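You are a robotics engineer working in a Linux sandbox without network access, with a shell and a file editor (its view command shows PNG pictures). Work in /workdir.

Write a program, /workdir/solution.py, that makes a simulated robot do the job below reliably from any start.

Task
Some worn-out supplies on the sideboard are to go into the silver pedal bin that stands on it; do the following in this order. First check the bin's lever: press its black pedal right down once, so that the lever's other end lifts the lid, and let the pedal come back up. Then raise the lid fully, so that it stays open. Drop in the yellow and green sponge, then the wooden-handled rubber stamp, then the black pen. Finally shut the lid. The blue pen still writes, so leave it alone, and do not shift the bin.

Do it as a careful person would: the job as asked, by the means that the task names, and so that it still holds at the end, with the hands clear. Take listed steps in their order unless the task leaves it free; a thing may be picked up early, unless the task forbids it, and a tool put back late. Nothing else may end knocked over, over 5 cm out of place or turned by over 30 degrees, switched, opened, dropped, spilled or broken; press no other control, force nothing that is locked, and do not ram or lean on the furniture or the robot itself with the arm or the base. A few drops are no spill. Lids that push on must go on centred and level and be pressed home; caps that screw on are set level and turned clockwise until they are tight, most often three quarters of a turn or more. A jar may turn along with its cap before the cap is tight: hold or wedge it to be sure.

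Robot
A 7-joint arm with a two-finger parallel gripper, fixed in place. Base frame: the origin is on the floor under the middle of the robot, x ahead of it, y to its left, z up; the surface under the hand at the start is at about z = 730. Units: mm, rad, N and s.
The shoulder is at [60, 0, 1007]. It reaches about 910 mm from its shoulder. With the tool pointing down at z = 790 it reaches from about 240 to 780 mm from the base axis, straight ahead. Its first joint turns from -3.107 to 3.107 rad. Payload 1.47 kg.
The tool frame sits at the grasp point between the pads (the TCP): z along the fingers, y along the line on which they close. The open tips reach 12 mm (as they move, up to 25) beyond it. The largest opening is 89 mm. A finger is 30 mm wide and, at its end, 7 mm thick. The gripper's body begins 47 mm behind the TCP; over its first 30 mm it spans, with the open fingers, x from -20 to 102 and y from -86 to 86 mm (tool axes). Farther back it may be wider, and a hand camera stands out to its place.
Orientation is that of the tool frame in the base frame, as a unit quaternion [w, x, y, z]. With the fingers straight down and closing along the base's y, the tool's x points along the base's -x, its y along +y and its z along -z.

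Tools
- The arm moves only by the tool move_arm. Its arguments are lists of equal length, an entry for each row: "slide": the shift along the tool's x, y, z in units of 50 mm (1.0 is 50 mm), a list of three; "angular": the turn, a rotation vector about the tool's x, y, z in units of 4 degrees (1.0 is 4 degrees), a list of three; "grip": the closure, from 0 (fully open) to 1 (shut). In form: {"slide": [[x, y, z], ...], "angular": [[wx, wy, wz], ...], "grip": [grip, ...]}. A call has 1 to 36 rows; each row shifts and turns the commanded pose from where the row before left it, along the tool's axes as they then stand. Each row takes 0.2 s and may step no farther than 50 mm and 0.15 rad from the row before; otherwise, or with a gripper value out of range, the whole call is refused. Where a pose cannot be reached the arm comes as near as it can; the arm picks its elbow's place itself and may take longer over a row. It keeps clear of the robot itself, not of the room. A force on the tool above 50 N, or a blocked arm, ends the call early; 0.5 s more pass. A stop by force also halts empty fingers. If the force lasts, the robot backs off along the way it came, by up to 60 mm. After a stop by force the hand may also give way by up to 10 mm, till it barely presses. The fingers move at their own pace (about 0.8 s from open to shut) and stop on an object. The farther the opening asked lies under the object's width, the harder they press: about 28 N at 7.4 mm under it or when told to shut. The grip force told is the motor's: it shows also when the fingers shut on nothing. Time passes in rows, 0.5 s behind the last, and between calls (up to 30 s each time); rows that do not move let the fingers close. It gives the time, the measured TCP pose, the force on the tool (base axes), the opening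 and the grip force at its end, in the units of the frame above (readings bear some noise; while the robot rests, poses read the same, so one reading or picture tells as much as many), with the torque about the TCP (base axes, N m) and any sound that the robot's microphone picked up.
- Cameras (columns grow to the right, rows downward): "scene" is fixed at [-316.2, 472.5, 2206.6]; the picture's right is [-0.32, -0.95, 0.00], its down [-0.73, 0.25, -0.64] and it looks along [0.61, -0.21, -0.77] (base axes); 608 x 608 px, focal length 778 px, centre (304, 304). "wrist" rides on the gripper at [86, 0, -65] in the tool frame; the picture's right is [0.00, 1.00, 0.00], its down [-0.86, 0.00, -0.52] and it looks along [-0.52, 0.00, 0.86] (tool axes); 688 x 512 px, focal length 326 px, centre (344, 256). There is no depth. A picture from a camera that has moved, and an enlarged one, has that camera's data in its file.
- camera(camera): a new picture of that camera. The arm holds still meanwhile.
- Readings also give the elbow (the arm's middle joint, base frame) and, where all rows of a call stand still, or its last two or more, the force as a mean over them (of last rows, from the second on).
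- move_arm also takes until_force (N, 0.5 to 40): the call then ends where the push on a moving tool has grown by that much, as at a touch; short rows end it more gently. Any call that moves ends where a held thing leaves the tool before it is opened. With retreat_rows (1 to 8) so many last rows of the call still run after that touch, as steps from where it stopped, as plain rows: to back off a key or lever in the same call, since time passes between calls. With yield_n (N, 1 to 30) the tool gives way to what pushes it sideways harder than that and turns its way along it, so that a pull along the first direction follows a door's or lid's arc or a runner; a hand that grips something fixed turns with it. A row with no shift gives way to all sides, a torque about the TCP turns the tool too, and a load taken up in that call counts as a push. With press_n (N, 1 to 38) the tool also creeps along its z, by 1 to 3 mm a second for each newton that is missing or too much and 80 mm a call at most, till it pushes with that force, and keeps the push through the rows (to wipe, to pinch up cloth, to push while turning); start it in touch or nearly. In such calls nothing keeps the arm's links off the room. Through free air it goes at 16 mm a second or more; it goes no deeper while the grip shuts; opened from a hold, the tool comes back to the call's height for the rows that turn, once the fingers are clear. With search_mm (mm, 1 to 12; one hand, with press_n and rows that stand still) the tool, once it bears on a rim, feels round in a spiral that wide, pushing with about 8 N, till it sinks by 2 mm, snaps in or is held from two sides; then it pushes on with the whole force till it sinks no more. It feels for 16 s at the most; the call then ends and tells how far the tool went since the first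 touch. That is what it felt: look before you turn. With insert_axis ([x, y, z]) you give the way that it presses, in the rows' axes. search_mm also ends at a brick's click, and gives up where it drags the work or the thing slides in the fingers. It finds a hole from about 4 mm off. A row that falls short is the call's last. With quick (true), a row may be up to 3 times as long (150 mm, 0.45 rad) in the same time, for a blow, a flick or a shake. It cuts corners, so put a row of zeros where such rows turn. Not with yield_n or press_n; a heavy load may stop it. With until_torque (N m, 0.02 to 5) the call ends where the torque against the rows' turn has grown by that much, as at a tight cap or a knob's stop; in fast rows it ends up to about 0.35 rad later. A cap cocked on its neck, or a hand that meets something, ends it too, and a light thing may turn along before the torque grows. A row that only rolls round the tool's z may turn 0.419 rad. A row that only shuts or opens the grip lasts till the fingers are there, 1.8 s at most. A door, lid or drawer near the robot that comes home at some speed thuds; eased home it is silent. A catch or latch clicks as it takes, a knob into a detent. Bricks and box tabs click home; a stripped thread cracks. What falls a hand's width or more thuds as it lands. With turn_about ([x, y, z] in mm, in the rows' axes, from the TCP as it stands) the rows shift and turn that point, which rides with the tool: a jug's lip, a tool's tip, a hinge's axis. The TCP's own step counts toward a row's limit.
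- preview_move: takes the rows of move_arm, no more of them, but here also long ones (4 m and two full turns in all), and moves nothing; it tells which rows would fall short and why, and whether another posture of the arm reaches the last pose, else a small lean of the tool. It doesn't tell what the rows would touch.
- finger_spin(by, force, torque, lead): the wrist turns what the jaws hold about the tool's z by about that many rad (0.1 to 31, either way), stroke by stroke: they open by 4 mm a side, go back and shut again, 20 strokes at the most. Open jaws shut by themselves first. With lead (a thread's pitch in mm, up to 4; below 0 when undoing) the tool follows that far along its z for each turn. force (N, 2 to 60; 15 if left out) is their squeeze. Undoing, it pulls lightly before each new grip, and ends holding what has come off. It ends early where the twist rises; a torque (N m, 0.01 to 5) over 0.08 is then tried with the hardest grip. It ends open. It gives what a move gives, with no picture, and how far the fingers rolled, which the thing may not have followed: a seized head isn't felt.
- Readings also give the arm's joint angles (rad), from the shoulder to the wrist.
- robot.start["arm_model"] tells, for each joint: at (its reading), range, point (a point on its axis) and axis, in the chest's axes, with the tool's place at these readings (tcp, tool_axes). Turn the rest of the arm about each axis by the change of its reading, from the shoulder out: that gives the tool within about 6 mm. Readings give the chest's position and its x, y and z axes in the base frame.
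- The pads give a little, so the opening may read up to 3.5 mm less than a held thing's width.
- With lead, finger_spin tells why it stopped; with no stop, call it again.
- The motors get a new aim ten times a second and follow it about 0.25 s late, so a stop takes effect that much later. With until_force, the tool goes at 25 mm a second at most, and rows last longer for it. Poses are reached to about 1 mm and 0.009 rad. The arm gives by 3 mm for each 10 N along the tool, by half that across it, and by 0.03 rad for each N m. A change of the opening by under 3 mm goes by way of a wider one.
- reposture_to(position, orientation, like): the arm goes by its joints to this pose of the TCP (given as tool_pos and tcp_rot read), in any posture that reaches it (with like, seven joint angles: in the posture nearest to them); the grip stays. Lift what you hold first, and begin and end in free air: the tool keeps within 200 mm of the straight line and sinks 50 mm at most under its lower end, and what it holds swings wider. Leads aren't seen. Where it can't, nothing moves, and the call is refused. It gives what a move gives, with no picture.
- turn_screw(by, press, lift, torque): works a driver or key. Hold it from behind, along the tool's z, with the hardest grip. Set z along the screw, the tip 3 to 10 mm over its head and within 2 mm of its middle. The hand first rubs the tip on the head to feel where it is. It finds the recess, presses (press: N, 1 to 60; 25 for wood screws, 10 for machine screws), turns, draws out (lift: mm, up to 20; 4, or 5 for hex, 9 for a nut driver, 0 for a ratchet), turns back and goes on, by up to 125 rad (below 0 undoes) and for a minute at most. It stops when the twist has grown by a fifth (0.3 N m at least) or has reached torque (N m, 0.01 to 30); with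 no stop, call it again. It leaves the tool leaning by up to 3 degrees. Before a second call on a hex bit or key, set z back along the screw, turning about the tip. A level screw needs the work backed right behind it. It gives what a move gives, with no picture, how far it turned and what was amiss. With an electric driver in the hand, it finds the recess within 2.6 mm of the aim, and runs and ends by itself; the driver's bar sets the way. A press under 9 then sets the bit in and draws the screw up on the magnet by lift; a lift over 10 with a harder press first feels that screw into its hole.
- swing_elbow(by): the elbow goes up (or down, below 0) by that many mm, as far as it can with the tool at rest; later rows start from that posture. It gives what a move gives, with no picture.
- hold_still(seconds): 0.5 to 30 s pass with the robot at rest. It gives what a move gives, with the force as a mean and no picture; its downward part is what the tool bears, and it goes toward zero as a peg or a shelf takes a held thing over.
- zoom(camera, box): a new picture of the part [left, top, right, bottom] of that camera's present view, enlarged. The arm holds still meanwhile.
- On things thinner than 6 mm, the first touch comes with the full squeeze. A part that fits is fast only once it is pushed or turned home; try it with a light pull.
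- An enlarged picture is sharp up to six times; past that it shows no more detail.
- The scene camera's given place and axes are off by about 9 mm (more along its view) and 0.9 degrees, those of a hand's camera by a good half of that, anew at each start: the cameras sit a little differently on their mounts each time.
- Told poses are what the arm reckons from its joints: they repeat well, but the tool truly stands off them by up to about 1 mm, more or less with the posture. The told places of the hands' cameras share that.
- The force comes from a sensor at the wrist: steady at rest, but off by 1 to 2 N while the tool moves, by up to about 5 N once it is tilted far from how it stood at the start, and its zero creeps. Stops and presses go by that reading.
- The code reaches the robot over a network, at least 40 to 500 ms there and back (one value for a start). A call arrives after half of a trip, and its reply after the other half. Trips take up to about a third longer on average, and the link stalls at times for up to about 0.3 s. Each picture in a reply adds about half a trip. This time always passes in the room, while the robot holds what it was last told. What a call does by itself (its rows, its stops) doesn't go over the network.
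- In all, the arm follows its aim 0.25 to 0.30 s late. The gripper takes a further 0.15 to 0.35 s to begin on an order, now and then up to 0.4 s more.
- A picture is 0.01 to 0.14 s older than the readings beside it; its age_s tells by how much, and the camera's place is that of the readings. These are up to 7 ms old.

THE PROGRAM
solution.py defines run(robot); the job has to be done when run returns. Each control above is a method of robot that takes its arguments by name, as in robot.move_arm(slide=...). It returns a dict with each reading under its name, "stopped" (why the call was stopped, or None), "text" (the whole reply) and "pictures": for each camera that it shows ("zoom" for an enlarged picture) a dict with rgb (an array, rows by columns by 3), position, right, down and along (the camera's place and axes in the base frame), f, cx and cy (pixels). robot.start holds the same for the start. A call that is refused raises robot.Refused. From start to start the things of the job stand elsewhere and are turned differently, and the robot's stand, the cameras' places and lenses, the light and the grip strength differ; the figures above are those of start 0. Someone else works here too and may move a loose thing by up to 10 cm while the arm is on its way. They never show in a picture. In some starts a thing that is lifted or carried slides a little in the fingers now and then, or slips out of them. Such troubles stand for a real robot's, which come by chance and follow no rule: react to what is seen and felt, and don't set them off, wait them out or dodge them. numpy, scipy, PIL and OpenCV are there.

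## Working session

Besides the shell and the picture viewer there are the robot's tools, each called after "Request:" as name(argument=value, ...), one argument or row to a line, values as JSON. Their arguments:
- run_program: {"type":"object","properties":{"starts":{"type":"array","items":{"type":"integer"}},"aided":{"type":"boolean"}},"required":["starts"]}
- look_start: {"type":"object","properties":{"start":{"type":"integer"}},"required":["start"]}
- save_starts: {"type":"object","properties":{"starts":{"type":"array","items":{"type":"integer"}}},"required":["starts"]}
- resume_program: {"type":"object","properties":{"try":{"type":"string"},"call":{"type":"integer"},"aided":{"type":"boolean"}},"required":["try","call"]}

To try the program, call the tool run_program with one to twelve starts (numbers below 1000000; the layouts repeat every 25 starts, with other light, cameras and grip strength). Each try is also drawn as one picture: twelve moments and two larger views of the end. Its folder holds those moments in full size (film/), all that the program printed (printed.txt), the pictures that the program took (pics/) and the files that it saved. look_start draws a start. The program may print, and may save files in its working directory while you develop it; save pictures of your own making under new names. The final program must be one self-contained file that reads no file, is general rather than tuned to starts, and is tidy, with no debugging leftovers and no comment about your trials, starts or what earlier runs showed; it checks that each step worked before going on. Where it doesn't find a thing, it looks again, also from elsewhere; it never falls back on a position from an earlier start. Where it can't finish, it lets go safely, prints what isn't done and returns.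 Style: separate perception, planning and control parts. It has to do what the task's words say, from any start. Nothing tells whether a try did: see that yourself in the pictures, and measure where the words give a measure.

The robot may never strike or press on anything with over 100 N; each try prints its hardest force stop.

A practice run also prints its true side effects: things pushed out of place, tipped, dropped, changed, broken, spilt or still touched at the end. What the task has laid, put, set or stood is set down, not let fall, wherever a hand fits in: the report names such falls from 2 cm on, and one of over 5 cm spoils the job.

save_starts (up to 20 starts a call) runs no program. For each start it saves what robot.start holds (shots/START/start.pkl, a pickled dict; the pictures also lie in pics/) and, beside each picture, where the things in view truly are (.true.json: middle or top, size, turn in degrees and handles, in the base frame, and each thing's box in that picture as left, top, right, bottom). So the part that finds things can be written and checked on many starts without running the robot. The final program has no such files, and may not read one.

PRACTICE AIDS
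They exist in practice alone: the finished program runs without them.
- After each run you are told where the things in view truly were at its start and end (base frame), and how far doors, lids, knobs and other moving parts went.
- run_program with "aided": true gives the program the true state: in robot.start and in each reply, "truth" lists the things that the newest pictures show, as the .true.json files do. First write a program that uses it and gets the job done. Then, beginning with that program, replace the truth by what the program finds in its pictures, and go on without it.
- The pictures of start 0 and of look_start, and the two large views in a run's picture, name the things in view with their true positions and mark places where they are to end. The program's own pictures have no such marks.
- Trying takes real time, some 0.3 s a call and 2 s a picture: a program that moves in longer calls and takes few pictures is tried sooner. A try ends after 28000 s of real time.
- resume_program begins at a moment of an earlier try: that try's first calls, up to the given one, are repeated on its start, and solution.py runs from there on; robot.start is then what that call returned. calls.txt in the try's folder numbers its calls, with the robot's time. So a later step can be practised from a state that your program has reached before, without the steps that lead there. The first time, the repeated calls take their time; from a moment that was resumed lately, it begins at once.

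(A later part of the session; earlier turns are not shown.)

Request:
run_program(
  starts=[304,315,316,306,317,301,319,323,300,308,312,320],
)

```text
start 304: the program ran to its end; ended at 311 s after 115 calls; force stops 0; side effects: none; picture: runs/021_start304/film.png
truly, at the start (base frame, mm): pedal middle [629.0, 148.0, 769.0], turned to -0.0 degrees (shut 0.0, open 6.0); pedal bin lid middle [735.0, 43.0, 1093.0], turned to -0.0 degrees (shut 0.0, open 94.0); sponge middle [495.0, -14.0, 746.0]; pedal bin middle [735.0, 42.0, 902.0], turned -135.0 degrees; rubber stamp middle [594.0, -113.0, 769.0], turned 45.0 degrees; pen middle [754.0, 271.0, 735.0], turned 45.0 degrees
truly, at the end (base frame, mm): pedal middle [630.0, 149.0, 769.0], turned to -0.0 degrees (shut 0.0, open 6.0); pedal bin lid middle [735.0, 43.0, 1093.0], turned to -0.0 degrees (shut 0.0, open 94.0); pedal bin middle [736.0, 42.0, 902.0], turned -135.0 degrees
truly, parts that move: pedal turns from 0 (shut) to 6 (open) degrees: -0 at the start, -0 to 6.3 on the way, -0 at the end; pedal bin lid turns from 0 (shut) to 94 (open) degrees: -0 at the start, -0 to 94 on the way, -0 at the end; right sideboard door turns from 0 (shut) to 108 (open) degrees: 0 at the start, 0 to 0 on the way, 0 at the end; left supply cupboard door turns from 0 (shut) to 108 (open) degrees: 0 at the start, 0 to 0 on the way, 0 at the end

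start 315: the program ran to its end; ended at 248 s after 102 calls; force stops 0; side effects: none; picture: runs/021_start315/film.png
truly, at the start (base frame, mm): pedal middle [629.0, 148.0, 769.0], turned to -0.0 degrees (shut 0.0, open 6.0); pedal bin lid middle [735.0, 43.0, 1093.0], turned to -0.0 degrees (shut 0.0, open 94.0); sponge middle [495.0, -14.0, 746.0]; pedal bin middle [735.0, 42.0, 902.0], turned -135.0 degrees; rubber stamp middle [594.0, -113.0, 769.0], turned 45.0 degrees; pen middle [754.0, 271.0, 735.0], turned 45.0 degrees
truly, at the end (base frame, mm): pedal middle [629.0, 149.0, 769.0], turned to -0.0 degrees (shut 0.0, open 6.0); pedal bin lid middle [735.0, 43.0, 1093.0], turned to -0.0 degrees (shut 0.0, open 94.0); pedal bin middle [735.0, 42.0, 902.0], turned -135.0 degrees
truly, parts that move: pedal turns from 0 (shut) to 6 (open) degrees: -0 at the start, -0 to 6.4 on the way, -0 at the end; pedal bin lid turns from 0 (shut) to 94 (open) degrees: -0 at the start, -0 to 94 on the way, -0 at the end; right sideboard door turns from 0 (shut) to 108 (open) degrees: 0 at the start, 0 to 0 on the way, 0 at the end; left supply cupboard door turns from 0 (shut) to 108 (open) degrees: 0 at the start, 0 to 0 on the way, 0 at the end; parcel scale tare button slides from 0 (shut) to 2 (open) mm: -0 at the start, -0 to -0 on the way, -0 at the end

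start 316: the program ran to its end; ended at 270 s after 102 calls; force stops 0; side effects: none; picture: runs/021_start316/film.png
truly, at the start (base frame, mm): pedal middle [629.0, 148.0, 769.0], turned to -0.0 degrees (shut 0.0, open 6.0); pedal bin lid middle [735.0, 43.0, 1093.0], turned to -0.0 degrees (shut 0.0, open 94.0); sponge middle [495.0, -14.0, 746.0]; pedal bin middle [735.0, 42.0, 902.0], turned -135.0 degrees; rubber stamp middle [594.0, -113.0, 769.0], turned 45.0 degrees; pen middle [754.0, 271.0, 735.0], turned 45.0 degrees
truly, at the end (base frame, mm): pedal middle [629.0, 149.0, 769.0], turned to -0.0 degrees (shut 0.0, open 6.0); pedal bin lid middle [735.0, 43.0, 1093.0], turned to -0.0 degrees (shut 0.0, open 94.0); pedal bin middle [735.0, 42.0, 902.0], turned -135.0 degrees
truly, parts that move: pedal turns from 0 (shut) to 6 (open) degrees: -0 at the start, -0 to 6.4 on the way, -0 at the end; pedal bin lid turns from 0 (shut) to 94 (open) degrees: -0 at the start, -0 to 94 on the way, -0 at the end; right sideboard door turns from 0 (shut) to 108 (open) degrees: 0 at the start, 0 to 0 on the way, 0 at the end; left supply cupboard door turns from 0 (shut) to 108 (open) degrees: 0 at the start, 0 to 0 on the way, 0 at the end; parcel scale tare button slides from 0 (shut) to 2 (open) mm: -0 at the start, -0 to -0 on the way, -0 at the end

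start 306: the program ran to its end; ended at 250 s after 102 calls; force stops 0; side effects: none; picture: runs/021_start306/film.png
truly, at the start (base frame, mm): pedal middle [559.0, -64.0, 769.0], turned to -0.0 degrees (shut 0.0, open 6.0); pedal bin lid middle [664.0, -169.0, 1093.0], turned to -0.0 degrees (shut 0.0, open 94.0); sponge middle [424.0, -226.0, 746.0]; pedal bin middle [665.0, -170.0, 902.0], turned -135.0 degrees; rubber stamp middle [523.0, -325.0, 769.0], turned 45.0 degrees; pen middle [683.0, 59.0, 735.0], turned 45.0 degrees
truly, at the end (base frame, mm): pedal middle [559.0, -64.0, 769.0], turned to -0.0 degrees (shut 0.0, open 6.0); pedal bin lid middle [664.0, -169.0, 1093.0], turned to -0.0 degrees (shut 0.0, open 94.0); pedal bin middle [665.0, -170.0, 902.0], turned -135.0 degrees
truly, parts that move: pedal turns from 0 (shut) to 6 (open) degrees: -0 at the start, -0 to 6.4 on the way, -0 at the end; pedal bin lid turns from 0 (shut) to 94 (open) degrees: -0 at the start, -0 to 94 on the way, -0 at the end; right sideboard door turns from 0 (shut) to 108 (open) degrees: 0 at the start, 0 to 0 on the way, 0 at the end; left supply cupboard door turns from 0 (shut) to 108 (open) degrees: 0 at the start, 0 to 0 on the way, 0 at the end; parcel scale tare button slides from 0 (shut) to 2 (open) mm: -0 at the start, -0 to -0 on the way, -0 at the end

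start 317: the program ran to its end; ended at 287 s after 106 calls; force stops 0; side effects: none; picture: runs/021_start317/film.png
truly, at the start (base frame, mm): pedal middle [559.0, -64.0, 769.0], turned to -0.0 degrees (shut 0.0, open 6.0); pedal bin lid middle [664.0, -169.0, 1093.0], turned to -0.0 degrees (shut 0.0, open 94.0); sponge middle [424.0, -226.0, 746.0]; pedal bin middle [665.0, -170.0, 902.0], turned -135.0 degrees; rubber stamp middle [523.0, -325.0, 769.0], turned 45.0 degrees; pen middle [683.0, 59.0, 735.0], turned 45.0 degrees
truly, at the end (base frame, mm): pedal middle [559.0, -64.0, 769.0], turned to -0.0 degrees (shut 0.0, open 6.0); pedal bin lid middle [664.0, -169.0, 1093.0], turned to -0.0 degrees (shut 0.0, open 94.0); pedal bin middle [665.0, -170.0, 902.0], turned -135.0 degrees
truly, parts that move: pedal turns from 0 (shut) to 6 (open) degrees: -0 at the start, -0 to 6.4 on the way, -0 at the end; pedal bin lid turns from 0 (shut) to 94 (open) degrees: -0 at the start, -0 to 94 on the way, -0 at the end; right sideboard door turns from 0 (shut) to 108 (open) degrees: 0 at the start, 0 to 0 on the way, 0 at the end; left supply cupboard door turns from 0 (shut) to 108 (open) degrees: 0 at the start, 0 to 0 on the way, 0 at the end

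start 301: the program ran to its end; ended at 299 s after 114 calls; force stops 0; side effects: none; picture: runs/021_start301/film.png
truly, at the start (base frame, mm): pedal middle [440.0, 250.0, 769.0], turned to -0.0 degrees (shut 0.0, open 6.0); pedal bin lid middle [589.0, 250.0, 1093.0], turned to -0.0 degrees (shut 0.0, open 94.0); sponge middle [460.0, 40.0, 746.0]; pedal bin middle [590.0, 250.0, 902.0], turned -90.0 degrees; rubber stamp middle [600.0, 40.0, 769.0], turned 90.0 degrees; pen middle [441.0, 425.0, 735.0], turned 90.0 degrees
truly, at the end (base frame, mm): pedal middle [440.0, 250.0, 769.0], turned to -0.0 degrees (shut 0.0, open 6.0); pedal bin lid middle [589.0, 250.0, 1093.0], turned to -0.0 degrees (shut 0.0, open 94.0); pedal bin middle [590.0, 250.0, 902.0], turned -90.0 degrees
truly, parts that move: pedal turns from 0 (shut) to 6 (open) degrees: -0 at the start, -0 to 6.4 on the way, -0 at the end; pedal bin lid turns from 0 (shut) to 94 (open) degrees: -0 at the start, -0 to 94 on the way, -0 at the end; right sideboard door turns from 0 (shut) to 108 (open) degrees: 0 at the start, 0 to 0 on the way, 0 at the end; left supply cupboard door turns from 0 (shut) to 108 (open) degrees: 0 at the start, 0 to 0 on the way, 0 at the end; parcel scale tare button slides from 0 (shut) to 2 (open) mm: -0 at the start, -0 to -0 on the way, -0 at the end; middle sideboard door turns from 0 (shut) to 108 (open) degrees: 0 at the start, 0 to 0 on the way, 0 at the end

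start 319: the program ran to its end; ended at 250 s after 102 calls; force stops 0; side effects: none; picture: runs/021_start319/film.png
truly, at the start (base frame, mm): pedal middle [440.0, 250.0, 769.0], turned to -0.0 degrees (shut 0.0, open 6.0); pedal bin lid middle [589.0, 250.0, 1093.0], turned to -0.0 degrees (shut 0.0, open 94.0); sponge middle [460.0, 40.0, 746.0]; pedal bin middle [590.0, 250.0, 902.0], turned -90.0 degrees; rubber stamp middle [600.0, 40.0, 769.0], turned 90.0 degrees; pen middle [441.0, 425.0, 735.0], turned 90.0 degrees
truly, at the end (base frame, mm): pedal middle [440.0, 250.0, 769.0], turned to -0.0 degrees (shut 0.0, open 6.0); pedal bin lid middle [589.0, 250.0, 1093.0], turned to -0.0 degrees (shut 0.0, open 94.0); pedal bin middle [590.0, 250.0, 902.0], turned -90.0 degrees
truly, parts that move: pedal turns from 0 (shut) to 6 (open) degrees: -0 at the start, -0 to 6.4 on the way, -0 at the end; pedal bin lid turns from 0 (shut) to 94 (open) degrees: -0 at the start, -0 to 94 on the way, -0 at the end; right sideboard door turns from 0 (shut) to 108 (open) degrees: 0 at the start, 0 to 0 on the way, 0 at the end; left supply cupboard door turns from 0 (shut) to 108 (open) degrees: 0 at the start, 0 to 0 on the way, 0 at the end; parcel scale tare button slides from 0 (shut) to 2 (open) mm: -0 at the start, -0 to -0 on the way, -0 at the end

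start 323: the program ran to its end; ended at 254 s after 102 calls; force stops 0; side effects: none; picture: runs/021_start323/film.png
truly, at the start (base frame, mm): pedal middle [490.0, 250.0, 769.0], turned to -0.0 degrees (shut 0.0, open 6.0); pedal bin lid middle [639.0, 250.0, 1093.0], turned to -0.0 degrees (shut 0.0, open 94.0); sponge middle [510.0, 40.0, 746.0]; pedal bin middle [640.0, 250.0, 902.0], turned -90.0 degrees; rubber stamp middle [650.0, 40.0, 769.0], turned 90.0 degrees; pen middle [491.0, 425.0, 735.0], turned 90.0 degrees
truly, at the end (base frame, mm): pedal middle [490.0, 250.0, 769.0], turned to -0.0 degrees (shut 0.0, open 6.0); pedal bin lid middle [639.0, 250.0, 1093.0], turned to -0.0 degrees (shut 0.0, open 94.0); pedal bin middle [640.0, 250.0, 902.0], turned -90.0 degrees
truly, parts that move: pedal turns from 0 (shut) to 6 (open) degrees: -0 at the start, -0 to 6.4 on the way, -0 at the end; pedal bin lid turns from 0 (shut) to 94 (open) degrees: -0 at the start, -0 to 94 on the way, -0 at the end; right sideboard door turns from 0 (shut) to 108 (open) degrees: 0 at the start, 0 to 0 on the way, 0 at the end; left supply cupboard door turns from 0 (shut) to 108 (open) degrees: 0 at the start, 0 to 0 on the way, 0 at the end

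start 300: the program ran to its end; ended at 260 s after 102 calls; force stops 0; side effects: none; picture: runs/021_start300/film.png
truly, at the start (base frame, mm): pedal middle [390.0, 300.0, 769.0], turned to -0.0 degrees (shut 0.0, open 6.0); pedal bin lid middle [539.0, 300.0, 1093.0], turned to -0.0 degrees (shut 0.0, open 94.0); sponge middle [410.0, 90.0, 746.0]; pedal bin middle [540.0, 300.0, 902.0], turned -90.0 degrees; rubber stamp middle [550.0, 90.0, 769.0], turned 90.0 degrees; pen middle [391.0, 475.0, 735.0], turned 90.0 degrees
truly, at the end (base frame, mm): pedal middle [390.0, 300.0, 769.0], turned to -0.0 degrees (shut 0.0, open 6.0); pedal bin lid middle [539.0, 300.0, 1093.0], turned to -0.0 degrees (shut 0.0, open 94.0); pedal bin middle [540.0, 300.0, 902.0], turned -90.0 degrees
truly, parts that move: pedal turns from 0 (shut) to 6 (open) degrees: -0 at the start, -0 to 6.4 on the way, -0 at the end; pedal bin lid turns from 0 (shut) to 94 (open) degrees: -0 at the start, -0 to 94 on the way, -0 at the end; right sideboard door turns from 0 (shut) to 108 (open) degrees: 0 at the start, 0 to 0 on the way, 0 at the end; left supply cupboard door turns from 0 (shut) to 108 (open) degrees: 0 at the start, 0 to 0 on the way, 0 at the end

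start 308: the program ran to its end; ended at 264 s after 120 calls; force stops 0; side effects: none; picture: runs/021_start308/film.png
truly, at the start (base frame, mm): pedal middle [390.0, 300.0, 769.0], turned to -0.0 degrees (shut 0.0, open 6.0); pedal bin lid middle [539.0, 300.0, 1093.0], turned to -0.0 degrees (shut 0.0, open 94.0); sponge middle [410.0, 90.0, 746.0]; pedal bin middle [540.0, 300.0, 902.0], turned -90.0 degrees; rubber stamp middle [550.0, 90.0, 769.0], turned 90.0 degrees; pen middle [391.0, 475.0, 735.0], turned 90.0 degrees
truly, at the end (base frame, mm): pedal middle [390.0, 300.0, 769.0], turned to -0.0 degrees (shut 0.0, open 6.0); pedal bin lid middle [688.0, 300.0, 1204.0], turned to 94.0 degrees (shut 0.0, open 94.0); pedal bin middle [540.0, 300.0, 902.0], turned -90.0 degrees
truly, parts that move: pedal turns from 0 (shut) to 6 (open) degrees: -0 at the start, -0 to 6.4 on the way, -0 at the end; pedal bin lid turns from 0 (shut) to 94 (open) degrees: -0 at the start, -0 to 94 on the way, 94 at the end; right sideboard door turns from 0 (shut) to 108 (open) degrees: 0 at the start, 0 to 0 on the way, 0 at the end; left supply cupboard door turns from 0 (shut) to 108 (open) degrees: 0 at the start, 0 to 0 on the way, 0 at the end; parcel scale tare button slides from 0 (shut) to 2 (open) mm: -0 at the start, -0 to -0 on the way, -0 at the end
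Stopped: the lid stands at 70 degrees. Not done: shut the lid.

start 312: the program ran to its end; ended at 289 s after 106 calls; force stops 0; side effects: none; picture: runs/021_start312/film.png
truly, at the start (base frame, mm): pedal middle [390.0, 300.0, 769.0], turned to -0.0 degrees (shut 0.0, open 6.0); pedal bin lid middle [539.0, 300.0, 1093.0], turned to -0.0 degrees (shut 0.0, open 94.0); sponge middle [410.0, 90.0, 746.0]; pedal bin middle [540.0, 300.0, 902.0], turned -90.0 degrees; rubber stamp middle [550.0, 90.0, 769.0], turned 90.0 degrees; pen middle [391.0, 475.0, 735.0], turned 90.0 degrees
truly, at the end (base frame, mm): pedal middle [390.0, 300.0, 769.0], turned to -0.0 degrees (shut 0.0, open 6.0); pedal bin lid middle [539.0, 300.0, 1093.0], turned to -0.0 degrees (shut 0.0, open 94.0); pedal bin middle [540.0, 300.0, 902.0], turned -90.0 degrees
truly, parts that move: pedal turns from 0 (shut) to 6 (open) degrees: -0 at the start, -0 to 6.4 on the way, -0 at the end; pedal bin lid turns from 0 (shut) to 94 (open) degrees: -0 at the start, -0 to 94 on the way, -0 at the end; right sideboard door turns from 0 (shut) to 108 (open) degrees: 0 at the start, 0 to 0 on the way, 0 at the end; left supply cupboard door turns from 0 (shut) to 108 (open) degrees: 0 at the start, 0 to 0 on the way, 0 at the end; parcel scale tare button slides from 0 (shut) to 2 (open) mm: -0 at the start, -0 to -0 on the way, -0 at the end

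start 320: the program ran to its end; ended at 251 s after 102 calls; force stops 0; side effects: none; picture: runs/021_start320/film.png
truly, at the start (base frame, mm): pedal middle [390.0, 300.0, 769.0], turned to -0.0 degrees (shut 0.0, open 6.0); pedal bin lid middle [539.0, 300.0, 1093.0], turned to -0.0 degrees (shut 0.0, open 94.0); sponge middle [410.0, 90.0, 746.0]; pedal bin middle [540.0, 300.0, 902.0], turned -90.0 degrees; rubber stamp middle [550.0, 90.0, 769.0], turned 90.0 degrees; pen middle [391.0, 475.0, 735.0], turned 90.0 degrees
truly, at the end (base frame, mm): pedal middle [390.0, 300.0, 769.0], turned to -0.0 degrees (shut 0.0, open 6.0); pedal bin lid middle [539.0, 300.0, 1093.0], turned to -0.0 degrees (shut 0.0, open 94.0); pedal bin middle [540.0, 300.0, 902.0], turned -90.0 degrees
truly, parts that move: pedal turns from 0 (shut) to 6 (open) degrees: -0 at the start, -0 to 6.4 on the way, -0 at the end; pedal bin lid turns from 0 (shut) to 94 (open) degrees: -0 at the start, -0 to 94 on the way, -0 at the end; right sideboard door turns from 0 (shut) to 108 (open) degrees: 0 at the start, 0 to 0 on the way, 0 at the end; left supply cupboard door turns from 0 (shut) to 108 (open) degrees: 0 at the start, 0 to 0 on the way, 0 at the end; parcel scale tare button slides from 0 (shut) to 2 (open) mm: -0 at the start, -0 to -0 on the way, -0 at the end
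```

View /workdir/runs/021_start308/film.png

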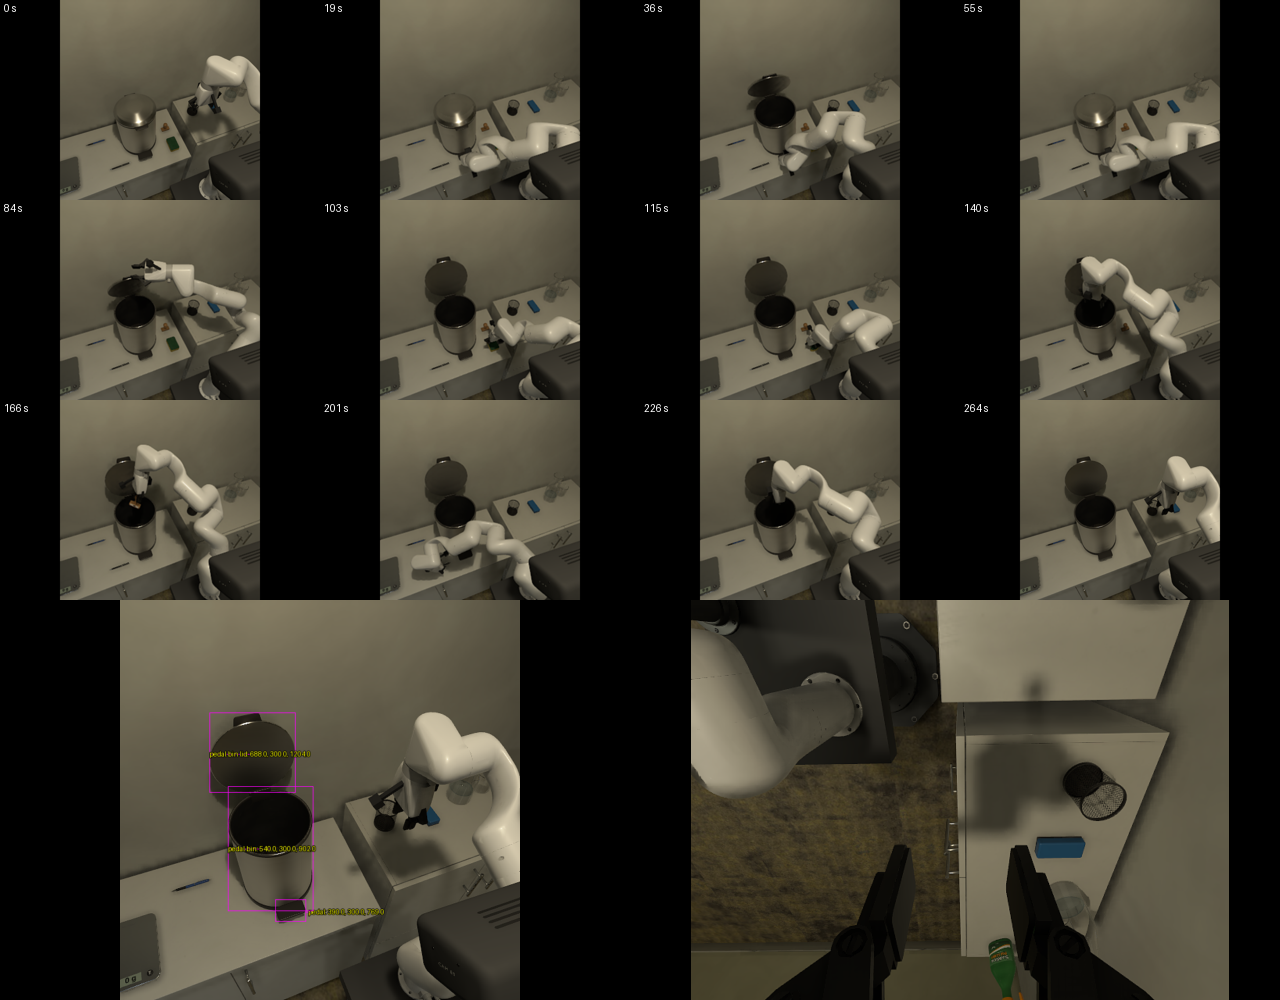

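```bash
cd /workdir && ls runs/021_start308 runs/021_start308/pics | head -80; tail -45 runs/021_start308/calls.txt | cut -c1-260
```

```text
runs/021_start308:
calls.txt
film
film.png
pics
printed.txt
solution.py

runs/021_start308/pics:
000_scene.json
000_scene.png
000_wrist.json
000_wrist.png
001_wrist.json
001_wrist.png
002_wrist.json
002_wrist.png
008_wrist.json
008_wrist.png
013_wrist.json
013_wrist.png
020_scene.json
020_scene.png
027_wrist.json
027_wrist.png
032_wrist.json
032_wrist.png
041_wrist.json
041_wrist.png
047_wrist.json
047_wrist.png
053_wrist.json
053_wrist.png
060_wrist.json
060_wrist.png
070_wrist.json
070_wrist.png
076_wrist.json
076_wrist.png
083_wrist.json
083_wrist.png
093_wrist.json
093_wrist.png
100_wrist.json
100_wrist.png
106_wrist.json
106_wrist.png
115_wrist.json
115_wrist.png
116_wrist.json
116_wrist.png
119_wrist.json
119_wrist.png
120_wrist.json
120_wrist.png
124_wrist.json
124_wrist.png
125_wrist.json
125_wrist.png
128_wrist.json
128_wrist.png
129_wrist.json
129_wrist.png
132_wrist.json
132_wrist.png
133_wrist.json
133_wrist.png
137_wrist.json
137_wrist.png
138_wrist.json
138_wrist.png
141_wrist.json
141_wrist.png
142_wrist.json
142_wrist.png
145_wrist.json
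145_wrist.png
146_wrist.json
146_wrist.png
76 202.7 s camera
77 204.5 s move_arm
78 206.7 s move_arm
79 208.7 s preview_move
80 214.9 s move_arm
81 215.2 s camera
82 220.8 s move_arm
83 222.3 s move_arm
84 224.7 s move_arm
85 226.4 s move_arm
86 228.2 s move_arm
87 229.3 s preview_move
88 234.3 s move_arm
89 234.6 s camera
90 235.2 s camera
91 236.3 s preview_move
92 237.9 s move_arm
93 238.2 s camera
94 238.8 s camera
95 239.8 s preview_move
96 241.2 s move_arm
97 241.5 s camera
98 242.1 s camera
99 243.1 s preview_move
100 245.0 s move_arm
101 245.3 s camera
102 245.9 s camera
103 247.0 s preview_move
104 248.6 s move_arm
105 248.8 s camera
106 249.4 s camera
107 250.4 s preview_move
108 251.8 s move_arm
109 252.1 s camera
110 252.7 s camera
111 253.8 s preview_move
112 255.7 s move_arm
113 256.0 s camera
114 256.6 s camera
115 257.7 s preview_move
116 259.1 s move_arm
117 259.4 s camera
118 260.0 s camera
119 260.7 s preview_move
120 263.8 s move_arm
```

```bash
cd /workdir && cat src/e_job.py
```

```text
# ======================================================================================
# The job
# ======================================================================================

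TRIES, PEDAL_TRIES = 8, 3
TOUCH_FORCE, BUMP_FORCE = 4.0, 8.0
PEDAL_FORCE, STOP_FORCE = 30.0, 6.0       # the most for lifting the lid by the pedal, and the rise at its stop
LID_TOLERANCE = np.radians(3.5)
NUDGE = 120.0         # how far someone else may have moved a thing


class Job:
    """The steps of the job. Each looks before it acts and checks its outcome, or raises JobFailed."""

    def __init__(self, robot):
        self.arm = Arm(robot)
        self.start_pose, self.start_joints = self.arm.pose, self.arm.joints
        self.eyes = Eyes(self.arm.look())
        self.planner = Planner(Kinematics(robot.start), self.start_pose.place)
        self.bin = None
        self.items = {}             # those on the table, as last seen
        self.to_go = list(RESTS)    # the names of those not yet in the bin
        self.clear_spots = []       # where items have lain, so that nothing else stands there
        self.taken = None           # the item last taken, and the pose in which it was

    def steps(self):
        return [("find the bin", self.find_bin), ("try the pedal", self.try_pedal),
                ("raise the lid", partial(self.move_lid, LID_OPEN)),
                *[(f"drop in the {name}", partial(self.throw_away, name)) for name in RESTS],
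                ("shut the lid", partial(self.move_lid, 0.0))]

    # ---- Getting about ----

    @property
    def load(self):
        return load_balls(*self.taken) if self.arm.holds_something else None

    def room(self, without=None):
        return Room(self.bin, [item for name, item in self.items.items() if name != without], self.clear_spots)

    def plan(self, options, room):
        """The best option that the robot agrees it can follow from where it is, or None."""
        arm = self.arm
        for plan in self.planner.rank(arm.joints, arm.aim, arm.width, options, room, self.load)[:8]:
            if arm.can_follow(plan.route + [pose for stroke in plan.strokes for pose in stroke.poses]):
                return plan
        return None

    def travel(self, plan):
        """Follow a plan's route, if there is one. Tells whether the hand got there."""
        step = CARRY_STEP if self.arm.holds_something else TRAVEL_STEP
        return plan is not None and not self.arm.move(plan.route, step)

    def go_home(self, room):
        return self.travel(self.plan(home_options(self.start_pose.place, self.arm.aim.axes), room))

    def renew_posture(self, room):
        """Bring all joints far from their limits, at the home place. Tells whether the hand got there."""
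        at_home = np.linalg.norm(self.arm.pose.place - self.start_pose.place) < 10 or self.go_home(room)
        if at_home:
            self.arm.reposture(*self.planner.neutral())
        return at_home

    def go(self, options, room):
        """Go to where the best option begins, if need be from a fresh posture. Gives it, or None if not there."""
        plan = self.plan(options, room)
        if plan is None and self.renew_posture(room):
            plan = self.plan(options, room)
        return plan if self.travel(plan) else None

    def views(self, looks):
        """The views from those of the looks that the arm can get to."""
        for look in looks:
            if self.go(look_options(*look), self.room()):
                yield self.arm.look()

    # ---- Finding things ----

    def find_bin(self):
        """Find the bin in a view of either camera, and make sure of it from before its pedal."""
        lid = 0.0 if self.bin is None else self.bin.lid
        self.arm.set_opening(FULL_OPENING)
        for view in self.wide_views():
            guess = self.eyes.search_bin(view)
            if guess is None:
                continue
            self.bin = replace(guess, lid=lid)
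            self.renew_posture(self.room())
            for close_view in self.views(bin_looks(self.bin)):
                found = self.eyes.search_bin(close_view)
                found = found and self.eyes.confirm_bin(close_view, replace(found, lid=lid))
                if found:
                    self.bin = found
                    self.note_items(close_view)
                    return
        raise JobFailed("the bin is not to be seen")

    def wide_views(self):
        yield self.arm.look()
        yield self.arm.look("scene")
        if self.bin is not None:
            if not self.go_home(self.room()):
                return
            self.arm.reposture(self.start_pose, self.start_joints)
        for pose in sweep_poses(self.start_pose):
            self.arm.move([pose], CARRY_STEP)
            yield self.arm.look()

    def bin_in_place(self, with_pedal=True):
        """Check the bin's place with a fresh view. If it is no longer there, find it again and say no."""
        found = self.eyes.confirm_bin(self.arm.look(), self.bin, with_pedal)
        if found is None:
            self.find_bin()
            return False
        self.bin = found
        return True

    def see_lid(self):
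        """Find out how the lid stands: from here, else from elsewhere."""
        for view in itertools.chain([self.arm.look()], self.views(lid_looks(self.bin))):
            angle = self.eyes.lid_angle(view, self.bin)
            if angle is not None:
                self.bin = replace(self.bin, lid=min(angle, LID_OPEN))
                return
        raise JobFailed("the lid is not to be seen")

    def note_items(self, view, sought=None):
        """Note where the view shows the items still to go, and give their names. Only the sought one may be far off."""
        seen = []
        for name in self.to_go:
            before = self.items.get(name)
            item = self.eyes.find_item(view, self.bin, name, before)
            if item and (before is None or name == sought or item.distance_to(before) < NUDGE):
                self.items[name] = item
                self.clear_spots.append(item.frame.place)
                seen.append(name)
        return seen

    def search(self, name):
        """Look for an item from here, from over its last place and all round the bin. Tells whether it is found."""
        self.arm.set_opening(FULL_OPENING)
        spot = self.items[name].frame.place if name in self.items else None
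        views = itertools.chain([self.arm.look()], self.views(search_looks(self.bin, spot)))
        return any(name in self.note_items(view, sought=name) for view in views)

    # ---- The pedal ----

    def try_pedal(self):
        """Press the pedal till its stop is felt, see the lid lifted, and ease the pedal back up."""
        arm = self.arm
        for _ in range(PEDAL_TRIES):
            axes, start = self.touch_pedal()
            at_stop = self.press_pedal()
            lid_stayed_down = self.eyes.mouth_looks_shut(arm.look("scene"), self.bin)
            arm.move([pedal_pose(self.bin, axes, -8.0)], FEEL_STEP, loaded=True)
            arm.move([pedal_pose(self.bin, axes, 0.0)], FEEL_STEP / 10, loaded=True)
            arm.move([pedal_pose(self.bin, axes, 12.0), start], NEAR_STEP)
            self.bin_in_place()
            if at_stop:
                if lid_stayed_down:
                    print("The pedal went right down, but the scene camera did not show the lid rising.")
                return
        raise JobFailed("the pedal was not felt at its stop")

    def press_pedal(self):
        """From the first touch, take up the lid's weight, then feel for the stop. Tells whether it is met there."""
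        arm = self.arm
        top, bearing = arm.pose.place[2], arm.aim.shifted(-0.6 * PEDAL_TRAVEL * UP)
        for _ in range(PEDAL_TRIES):
            if arm.aim.place[2] > bearing.place[2]:
                arm.move([bearing], PEDAL_STEP, until_force=PEDAL_FORCE, loaded=True)
            stopped = arm.move([arm.aim.shifted(-PEDAL_TRAVEL * UP)], PEDAL_STEP, until_force=STOP_FORCE, loaded=True)
            travel = top - arm.pose.place[2]
            if travel > PEDAL_TRAVEL + 8:
                return False
            if stopped and travel > PEDAL_TRAVEL - 3:
                return True
        return False

    def touch_pedal(self):
        """Set the shut fingers on the pedal's tread. Gives the tool's axes and the pose to go back to."""
        arm = self.arm
        for _ in range(TRIES):
            arm.set_opening(0.0)
            plan = self.go(pedal_options(self.bin), replace(self.room(), pedal_top=PEDAL_TOP - PEDAL_TRAVEL))
            if plan is None or not self.bin_in_place():
                continue
            over, on, under = (pedal_pose(self.bin, plan.choice, height) for height in (12.0, 0.0, -9.0))
            if not arm.move([over], LID_STEP, until_force=BUMP_FORCE):
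                touched = arm.move([under], FEEL_STEP, until_force=TOUCH_FORCE)
                if touched and abs(arm.pose.place[2] - on.place[2]) < 5:
                    return plan.choice, plan.start
            arm.move([plan.start], NEAR_STEP)
        raise JobFailed("the fingers do not meet the pedal")

    # ---- The lid ----

    def move_lid(self, goal):
        for _ in range(TRIES):
            self.arm.set_opening(LID_OPENING)
            plan = self.go(lid_options(self.bin, goal), self.room())
            if plan is not None and self.tab_in_place():
                self.bin = replace(self.bin, lid=self.swing_lid(plan.choice, goal))
            self.see_lid()
            if abs(self.bin.lid - goal) < LID_TOLERANCE:
                return
        raise JobFailed(f"the lid stands at {np.degrees(self.bin.lid):.0f} degrees")

    def tab_in_place(self):
        """Whether a fresh view agrees with where the hand is about to go for the lid's tab."""
        if self.bin.lid == 0:
            return self.bin_in_place(with_pedal=False)
        angle = self.eyes.lid_angle(self.arm.look(), self.bin)
        return angle is None or abs(angle - self.bin.lid) < LID_SLACK

    def swing_lid(self, hold, goal):
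        """Take the lid to `goal`; at a bump, leave it where it rests by itself. Gives the angle it should now have."""
        arm, option = self.arm, lid_option(self.bin, hold, goal)
        entry, *strokes = option.strokes
        if not self.follow([entry]):
            arm.move([option.start], NEAR_STEP)
            return self.bin.lid
        if self.follow(strokes):
            return goal
        angle = lid_angle_at(self.bin, hold, arm.pose)
        if angle < LID_EASING or not self.follow(lid_release(self.bin, hold, angle)):
            arm.move([arm.aim.backed_off(LID_STANDOFF)], LID_STEP, until_force=BUMP_FORCE)
        return 0.0 if angle < LID_STAYS else angle

    def follow(self, strokes):
        """Do the strokes, up to the first bump. Tells whether there was none."""
        return not any(self.arm.move(stroke.poses, stroke.step, until_force=BUMP_FORCE) for stroke in strokes)

    # ---- The items ----

    def throw_away(self, name):
        """Get an item into the bin. Whenever it is missed or slips away, it is looked for again."""
        lost_over_bin = False
        for attempt in range(TRIES):
            if (attempt or name not in self.items) and not self.search(name):
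                if not lost_over_bin:
                    raise JobFailed(f"the {name} is not to be seen")
                print(f"The {name} slipped out over the bin and is not on the table: it is taken to be in the bin.")
                break
            if self.pick_up(name):
                if self.drop_in(name):
                    break
                lost_over_bin = np.linalg.norm((self.arm.pose.place - self.bin.mouth)[:2]) < BIN_RADIUS + 60
        else:
            raise JobFailed(f"the {name} could not be taken or held")
        self.to_go.remove(name)
        del self.items[name]

    def pick_up(self, name):
        """One try at taking an item. Tells whether it is in the hand."""
        arm, item = self.arm, self.items[name]
        arm.set_opening(FULL_OPENING)
        plan = self.go(grip_options(item), self.room(name))
        if plan is None or name not in self.note_items(arm.look()):
            return False
        item = item.as_corrected_by(self.items[name])
        plan = item and self.plan([grip_option(item, plan.choice)], self.room(name))
        if plan is None:
            return False
        arm.set_opening(plan.strokes[0].opening)
        if self.reach_for(item, plan) and self.eyes.still_there(arm.look(), item):
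            self.taken = item, arm.pose
            arm.set_opening(0.0)
            if not arm.holds_something or arm.width > item.rest.grip_width + 8:
                arm.set_opening(plan.strokes[0].opening)
        arm.move([plan.strokes[0].poses[-1] if arm.holds_something else plan.start], NEAR_STEP)
        return arm.holds_something

    def reach_for(self, item, plan):
        """Go down round an item, and tell whether the fingers got there.

        For a thin item they feel for the table, and rise again by as much as they will sink when they shut.
        """
        arm, pose = self.arm, plan.strokes[0].poses[0]
        sinking = fingertip_depth(pose.axes, item.rest.grip_width) - fingertip_depth(pose.axes, arm.opening)
        if arm.move([plan.start, pose.backed_off(12)], LID_STEP, until_force=TOUCH_FORCE):
            return False
        way = [pose, pose.shifted(-(sinking + 9) * UP)] if item.rest.thin else [pose]
        if arm.move(way, FEEL_STEP, until_force=TOUCH_FORCE):
            if arm.pose.place[2] > pose.place[2] + 3:
                return False
            arm.move([arm.aim.shifted((max(sinking, 0) + 0.4) * UP)], FEEL_STEP)
        return True

    def drop_in(self, name):
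        """Carry what is in the hand into the bin's mouth and let it go. Tells whether it was held till then."""
        arm = self.arm
        plan = self.go(drop_options(self.bin, self.load, self.items[name].rest.grip_width), self.room(name))
        if plan is not None and arm.holds_something and not self.eyes.mouth_looks_shut(arm.look(), self.bin):
            stroke = plan.strokes[0]
            inside = not arm.move(stroke.poses[:1], LID_STEP, until_force=BUMP_FORCE) and arm.holds_something
            if inside:
                arm.set_opening(stroke.opening)
            arm.move([plan.start], NEAR_STEP)
            arm.set_opening(0.0)
            if inside and not arm.holds_something:
                return True
        if arm.holds_something:
            self.put_back()
            self.find_bin()
            self.see_lid()
            if self.bin.lid < LID_OPEN - LID_TOLERANCE:
                self.move_lid(LID_OPEN)
        return False

    def put_back(self):
        """Set what is in the hand down where it was taken from."""
        arm, (item, pose) = self.arm, self.taken
        start = pose.backed_off(LOOK_HEIGHT)
        if self.go([Option(start)], self.room(item.name)):
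            arm.move([pose], LID_STEP, until_force=TOUCH_FORCE)
            arm.set_opening(min(FULL_OPENING, item.rest.grip_width + 28))
            arm.move([start], NEAR_STEP)
        if arm.holds_something:
            raise JobFailed(f"there is no free way to set the {item.name} down")

    def withdraw(self):
        """End with the hand empty and clear of everything."""
        if self.arm.holds_something:
            self.put_back()
        if self.bin is not None:
            self.go_home(self.room())


def run(robot):
    job = Job(robot)
    steps = job.steps()
    try:
        while steps:
            steps[0][1]()
            steps.pop(0)
    except (JobFailed, robot.Refused) as trouble:
        print(f"Stopped: {trouble}. Not done: {', '.join(name for name, _ in steps)}.")
    try:
        job.withdraw()
    except (JobFailed, robot.Refused) as trouble:
        print(f"The hand could not withdraw: {trouble}.")
```

```bash
cd /workdir && python3 -c "
from PIL import Image
fs=['032','115','116','119','120','145']
ims=[Image.open(f'runs/021_start308/pics/{f}_wrist.png').convert('RGB') for f in fs]
W,H=ims[0].size
m=Image.new('RGB',(W*3,H*2))
for i,im in enumerate(ims): m.paste(im,((i%3)*W,(i//3)*H))
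m=m.resize((W*3*3//4,H*2*3//4)); m.save('/tmp/m308.png')
"; grep -n "lid_angle" -A42 src/b_perception.py | sed -n 1,140p; ls; cat src/z_debug.py | head -70
```

```text
283:def raised_lid_angle(view, bin_):
284-    """The angle of a lid that stands up, from its dark tab; None if that is not seen."""
285-    angles = np.radians(np.arange(70.0, 100.0, 0.5))
286-    scores = []
287-    for angle in angles:
288-        lid = bin_.lid_frame(angle)
289-        edges = outline_edges(view, lid, TAB)
290-        edges = in_sight(view, lid, edges.only(edges.points[:, 0] > TAB_NEAR + 2), [])
291-        contrasts = edges.contrast_at(view, view.project(lid.to_base(edges.points)))
292-        scores.append(contrasts.sum() / max(len(contrasts), 12))
293-    return angles[np.argmax(scores)] if max(scores) > LEAST_CONTRAST else None
294-
295-
296-# ---- The items ----
297-
298-def table_colour(view, bin_):
299-    """The colour of the lit table before the bin, which is taken for white."""
300-    spots = np.vstack([ring(radius, 0.0, 60) for radius in (170, 200, 230)])
301-    pixels = view.project(bin_.frame.to_base(spots[spots[:, 0] > 0]))
302-    free = ~pick(view.cover(view.hand() + bin_solids(bin_)), pixels, True)
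303-    colours = np.column_stack([pick(view.rgb[..., channel], pixels[free]) for channel in range(3)])
304-    return np.median(colours[colours.sum(1) >= np.median(colours.sum(1))], 0)
305-
306-
307-def tints(view, white):
308-    """How much more red and how much more blue than green each pixel is, as logarithms."""
309-    logs = np.log(view.rgb * white[1] / white + 6)
310-    return logs[..., 0] - logs[..., 1], logs[..., 2] - logs[..., 1]
311-
312-
313-def colour_masks(view, white, name):
314-    """Masks of the pixels that have an item's colours. Black comes in grades, to part it from deep shadows."""
315-    red, blue = tints(view, white)
316-    if name == SPONGE:
317-        return [((red < -0.13) & (blue < -0.08)) | ((blue < -0.42) & (red < 0.2))]
318-    if name == STAMP:
319-        return [(red > 0.15) & (blue < -0.12) & (red + 0.3 * blue > 0.05)]
320-    surroundings = ndimage.grey_closing(view.grey, 45)
321-    return [view.grey < grade * surroundings for grade in (0.5, 0.37, 0.26)]
322-
323-
324-def blobs(mask):
325-    """The mask's patches, each joined across small gaps."""
--
418:    def lid_angle(self, view, bin_):
419-        """0 for a shut lid, the angle of one that stands up, None if the view does not tell."""
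420:        return 0.0 if self.mouth_looks_shut(view, bin_) else raised_lid_angle(view.remounted(self.mount), bin_)
421-
422-    def mouth_looks_shut(self, view, bin_):
423-        darkness = mouth_darkness(view.remounted(self.mount), bin_, self.white.mean())
424-        return darkness is not None and darkness < 0.2
425-
426-    def find_item(self, view, bin_, name, last_seen=None):
427-        """Where the item lies on the table, or None. Of several likely places, those near its last one count more."""
428-        view = view.remounted(self.mount)
429-        visible = ~view.cover(view.hand() + bin_solids(bin_, 5.0))
430-        fits = [fit_item(view, name, blob, visible, last_seen) for mask in colour_masks(view, self.white, name)
431-                for blob in blobs(mask & visible) if self._could_be(view, bin_, name, blob)]
432-        found = [item for item in fits
433-                 if item.match >= LEAST_ITEM_MATCH[name] and share_in_sight(view, item, visible) > 0.6
434-                 and (name != PEN or is_black_pen(view, self.white, item, visible))]
435-        return max(found, key=lambda item: item.match - item.distance_to(last_seen or bin_) / 800, default=None)
436-
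437-    def still_there(self, view, item):
438-        """Whether the item's colours fill the place where it was seen."""
439-        view = view.remounted(self.mount)
440-        outline = view.cover(item_solids(item)) & ~view.cover(view.hand())
441-        mask = ndimage.binary_dilation(colour_masks(view, self.white, item.name)[0], iterations=8)
442-        return mask[outline].sum() >= 0.65 * outline.sum()
443-
444-    @staticmethod
445-    def _could_be(view, bin_, name, blob):
446-        """Whether a blob lies on the table near the bin, is seen steeply enough, and is of about the item's size."""
447-        rest = RESTS[name][0]
448-        place = view.on_level(np.array(ndimage.center_of_mass(blob))[::-1], TABLE_Z + rest.grip_height / 2)
449-        local = bin_.frame.to_local(place)
450-        if (np.hypot(local[0], local[1]) > SEARCH_RADIUS or local[0] < 20 - ROOM_BEHIND_BIN
451-                or unit(view.camera.place - place)[2] < 0.5):
452-            return False
453-        areas = [view.cover(item_solids(Item(name, rest, *place[:2], yaw))).sum() for yaw in (0, np.pi / 2)]
454-        return 0.3 * min(areas) < blob.sum() < 2.5 * max(areas)
455-
456-
build.sh
cal.py
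cal2.py
col.py
cover.py
data.py
ex1.py
ex2.py
ex3.py
ex4.py
fake.py
fit.py
geo.py
kin0.py
lib0.py
mos.py
my
old
ov.py
pd.py
pic.py
pics
pk.py
rep.py
runs
shots
show.py
solution.py
src
start0
t1.py
t10.py
t11.py
t12.py
t13.py
t14.py
t15.py
t2.py
t3.py
t4.py
t5.py
t6.py
t7.py
t8.py
t9.py


# ---- development only ----
import time as _time
_log = []
def _wrap(cls, name, show):
    plain = getattr(cls, name)
    def wrapped(self, *a, **k):
        t0 = _time.process_time()
        out = plain(self, *a, **k)
        try:
            line = show(self, out, *a, **k)
        except Exception as e:
            line = f"logerr {e!r}"
        with open("log.txt", "a") as f:
            f.write(f"{cls.__name__}.{name} [{_time.process_time()-t0:.1f}s] {line}\n")
        return out
    setattr(cls, name, wrapped)
def _b(b):
    return b and f"({b.x:.1f},{b.y:.1f},{np.degrees(b.yaw):.1f},lid {np.degrees(b.lid):.1f})"
def _i(i):
    return i and f"{i.name}({i.x:.1f},{i.y:.1f},{np.degrees(i.yaw):.0f},w{i.rest.grip_width},m{i.match:.2f})"
def _r(s):
    r = s.reading
    snd = [l for l in r.get("text", "").splitlines() if "sound" in l.lower() or "heard" in l.lower()]
    return f"t={r['time_s']} at {np.round(s.pose.place,1)} w={s.width} F={r['contact_force']} {snd or ''}"
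_wrap(Arm, "move", lambda s, o, poses, step, **k: f"n={len(poses)} step={step} {k} -> {o} {_r(s)}")
_wrap(Arm, "set_opening", lambda s, o, w: f"{w:.1f} {_r(s)}")
_wrap(Arm, "reposture", lambda s, o, *a: _r(s))
_wrap(Arm, "can_follow", lambda s, o, *a: o)
_wrap(Arm, "look", lambda s, o, *a: a)
_wrap(Planner, "rank", lambda s, o, *a: f"{len(o)} plans " + (f"best {o[0].dislike:.1f} {o[0].choice if not isinstance(o[0].choice, np.ndarray) else ''}" if o else ""))
_wrap(Eyes, "search_bin", lambda s, o, *a: _b(o))
_wrap(Eyes, "confirm_bin", lambda s, o, *a: f"{_b(o)} mount {np.round(s.mount,3)}")
_wrap(Eyes, "lid_angle", lambda s, o, *a: o if o is None else f"{np.degrees(o):.1f}")
_wrap(Eyes, "mouth_looks_shut", lambda s, o, *a: o)
_wrap(Eyes, "find_item", lambda s, o, v, b, n, *a: f"{n}: {_i(o)}")
_wrap(Eyes, "still_there", lambda s, o, *a: o)
for _n in ("find_bin", "try_pedal", "move_lid", "throw_away", "pick_up", "drop_in", "put_back", "search", "withdraw"):
    _wrap(Job, _n, lambda s, o, *a: f"==== {a} -> {o}")
```

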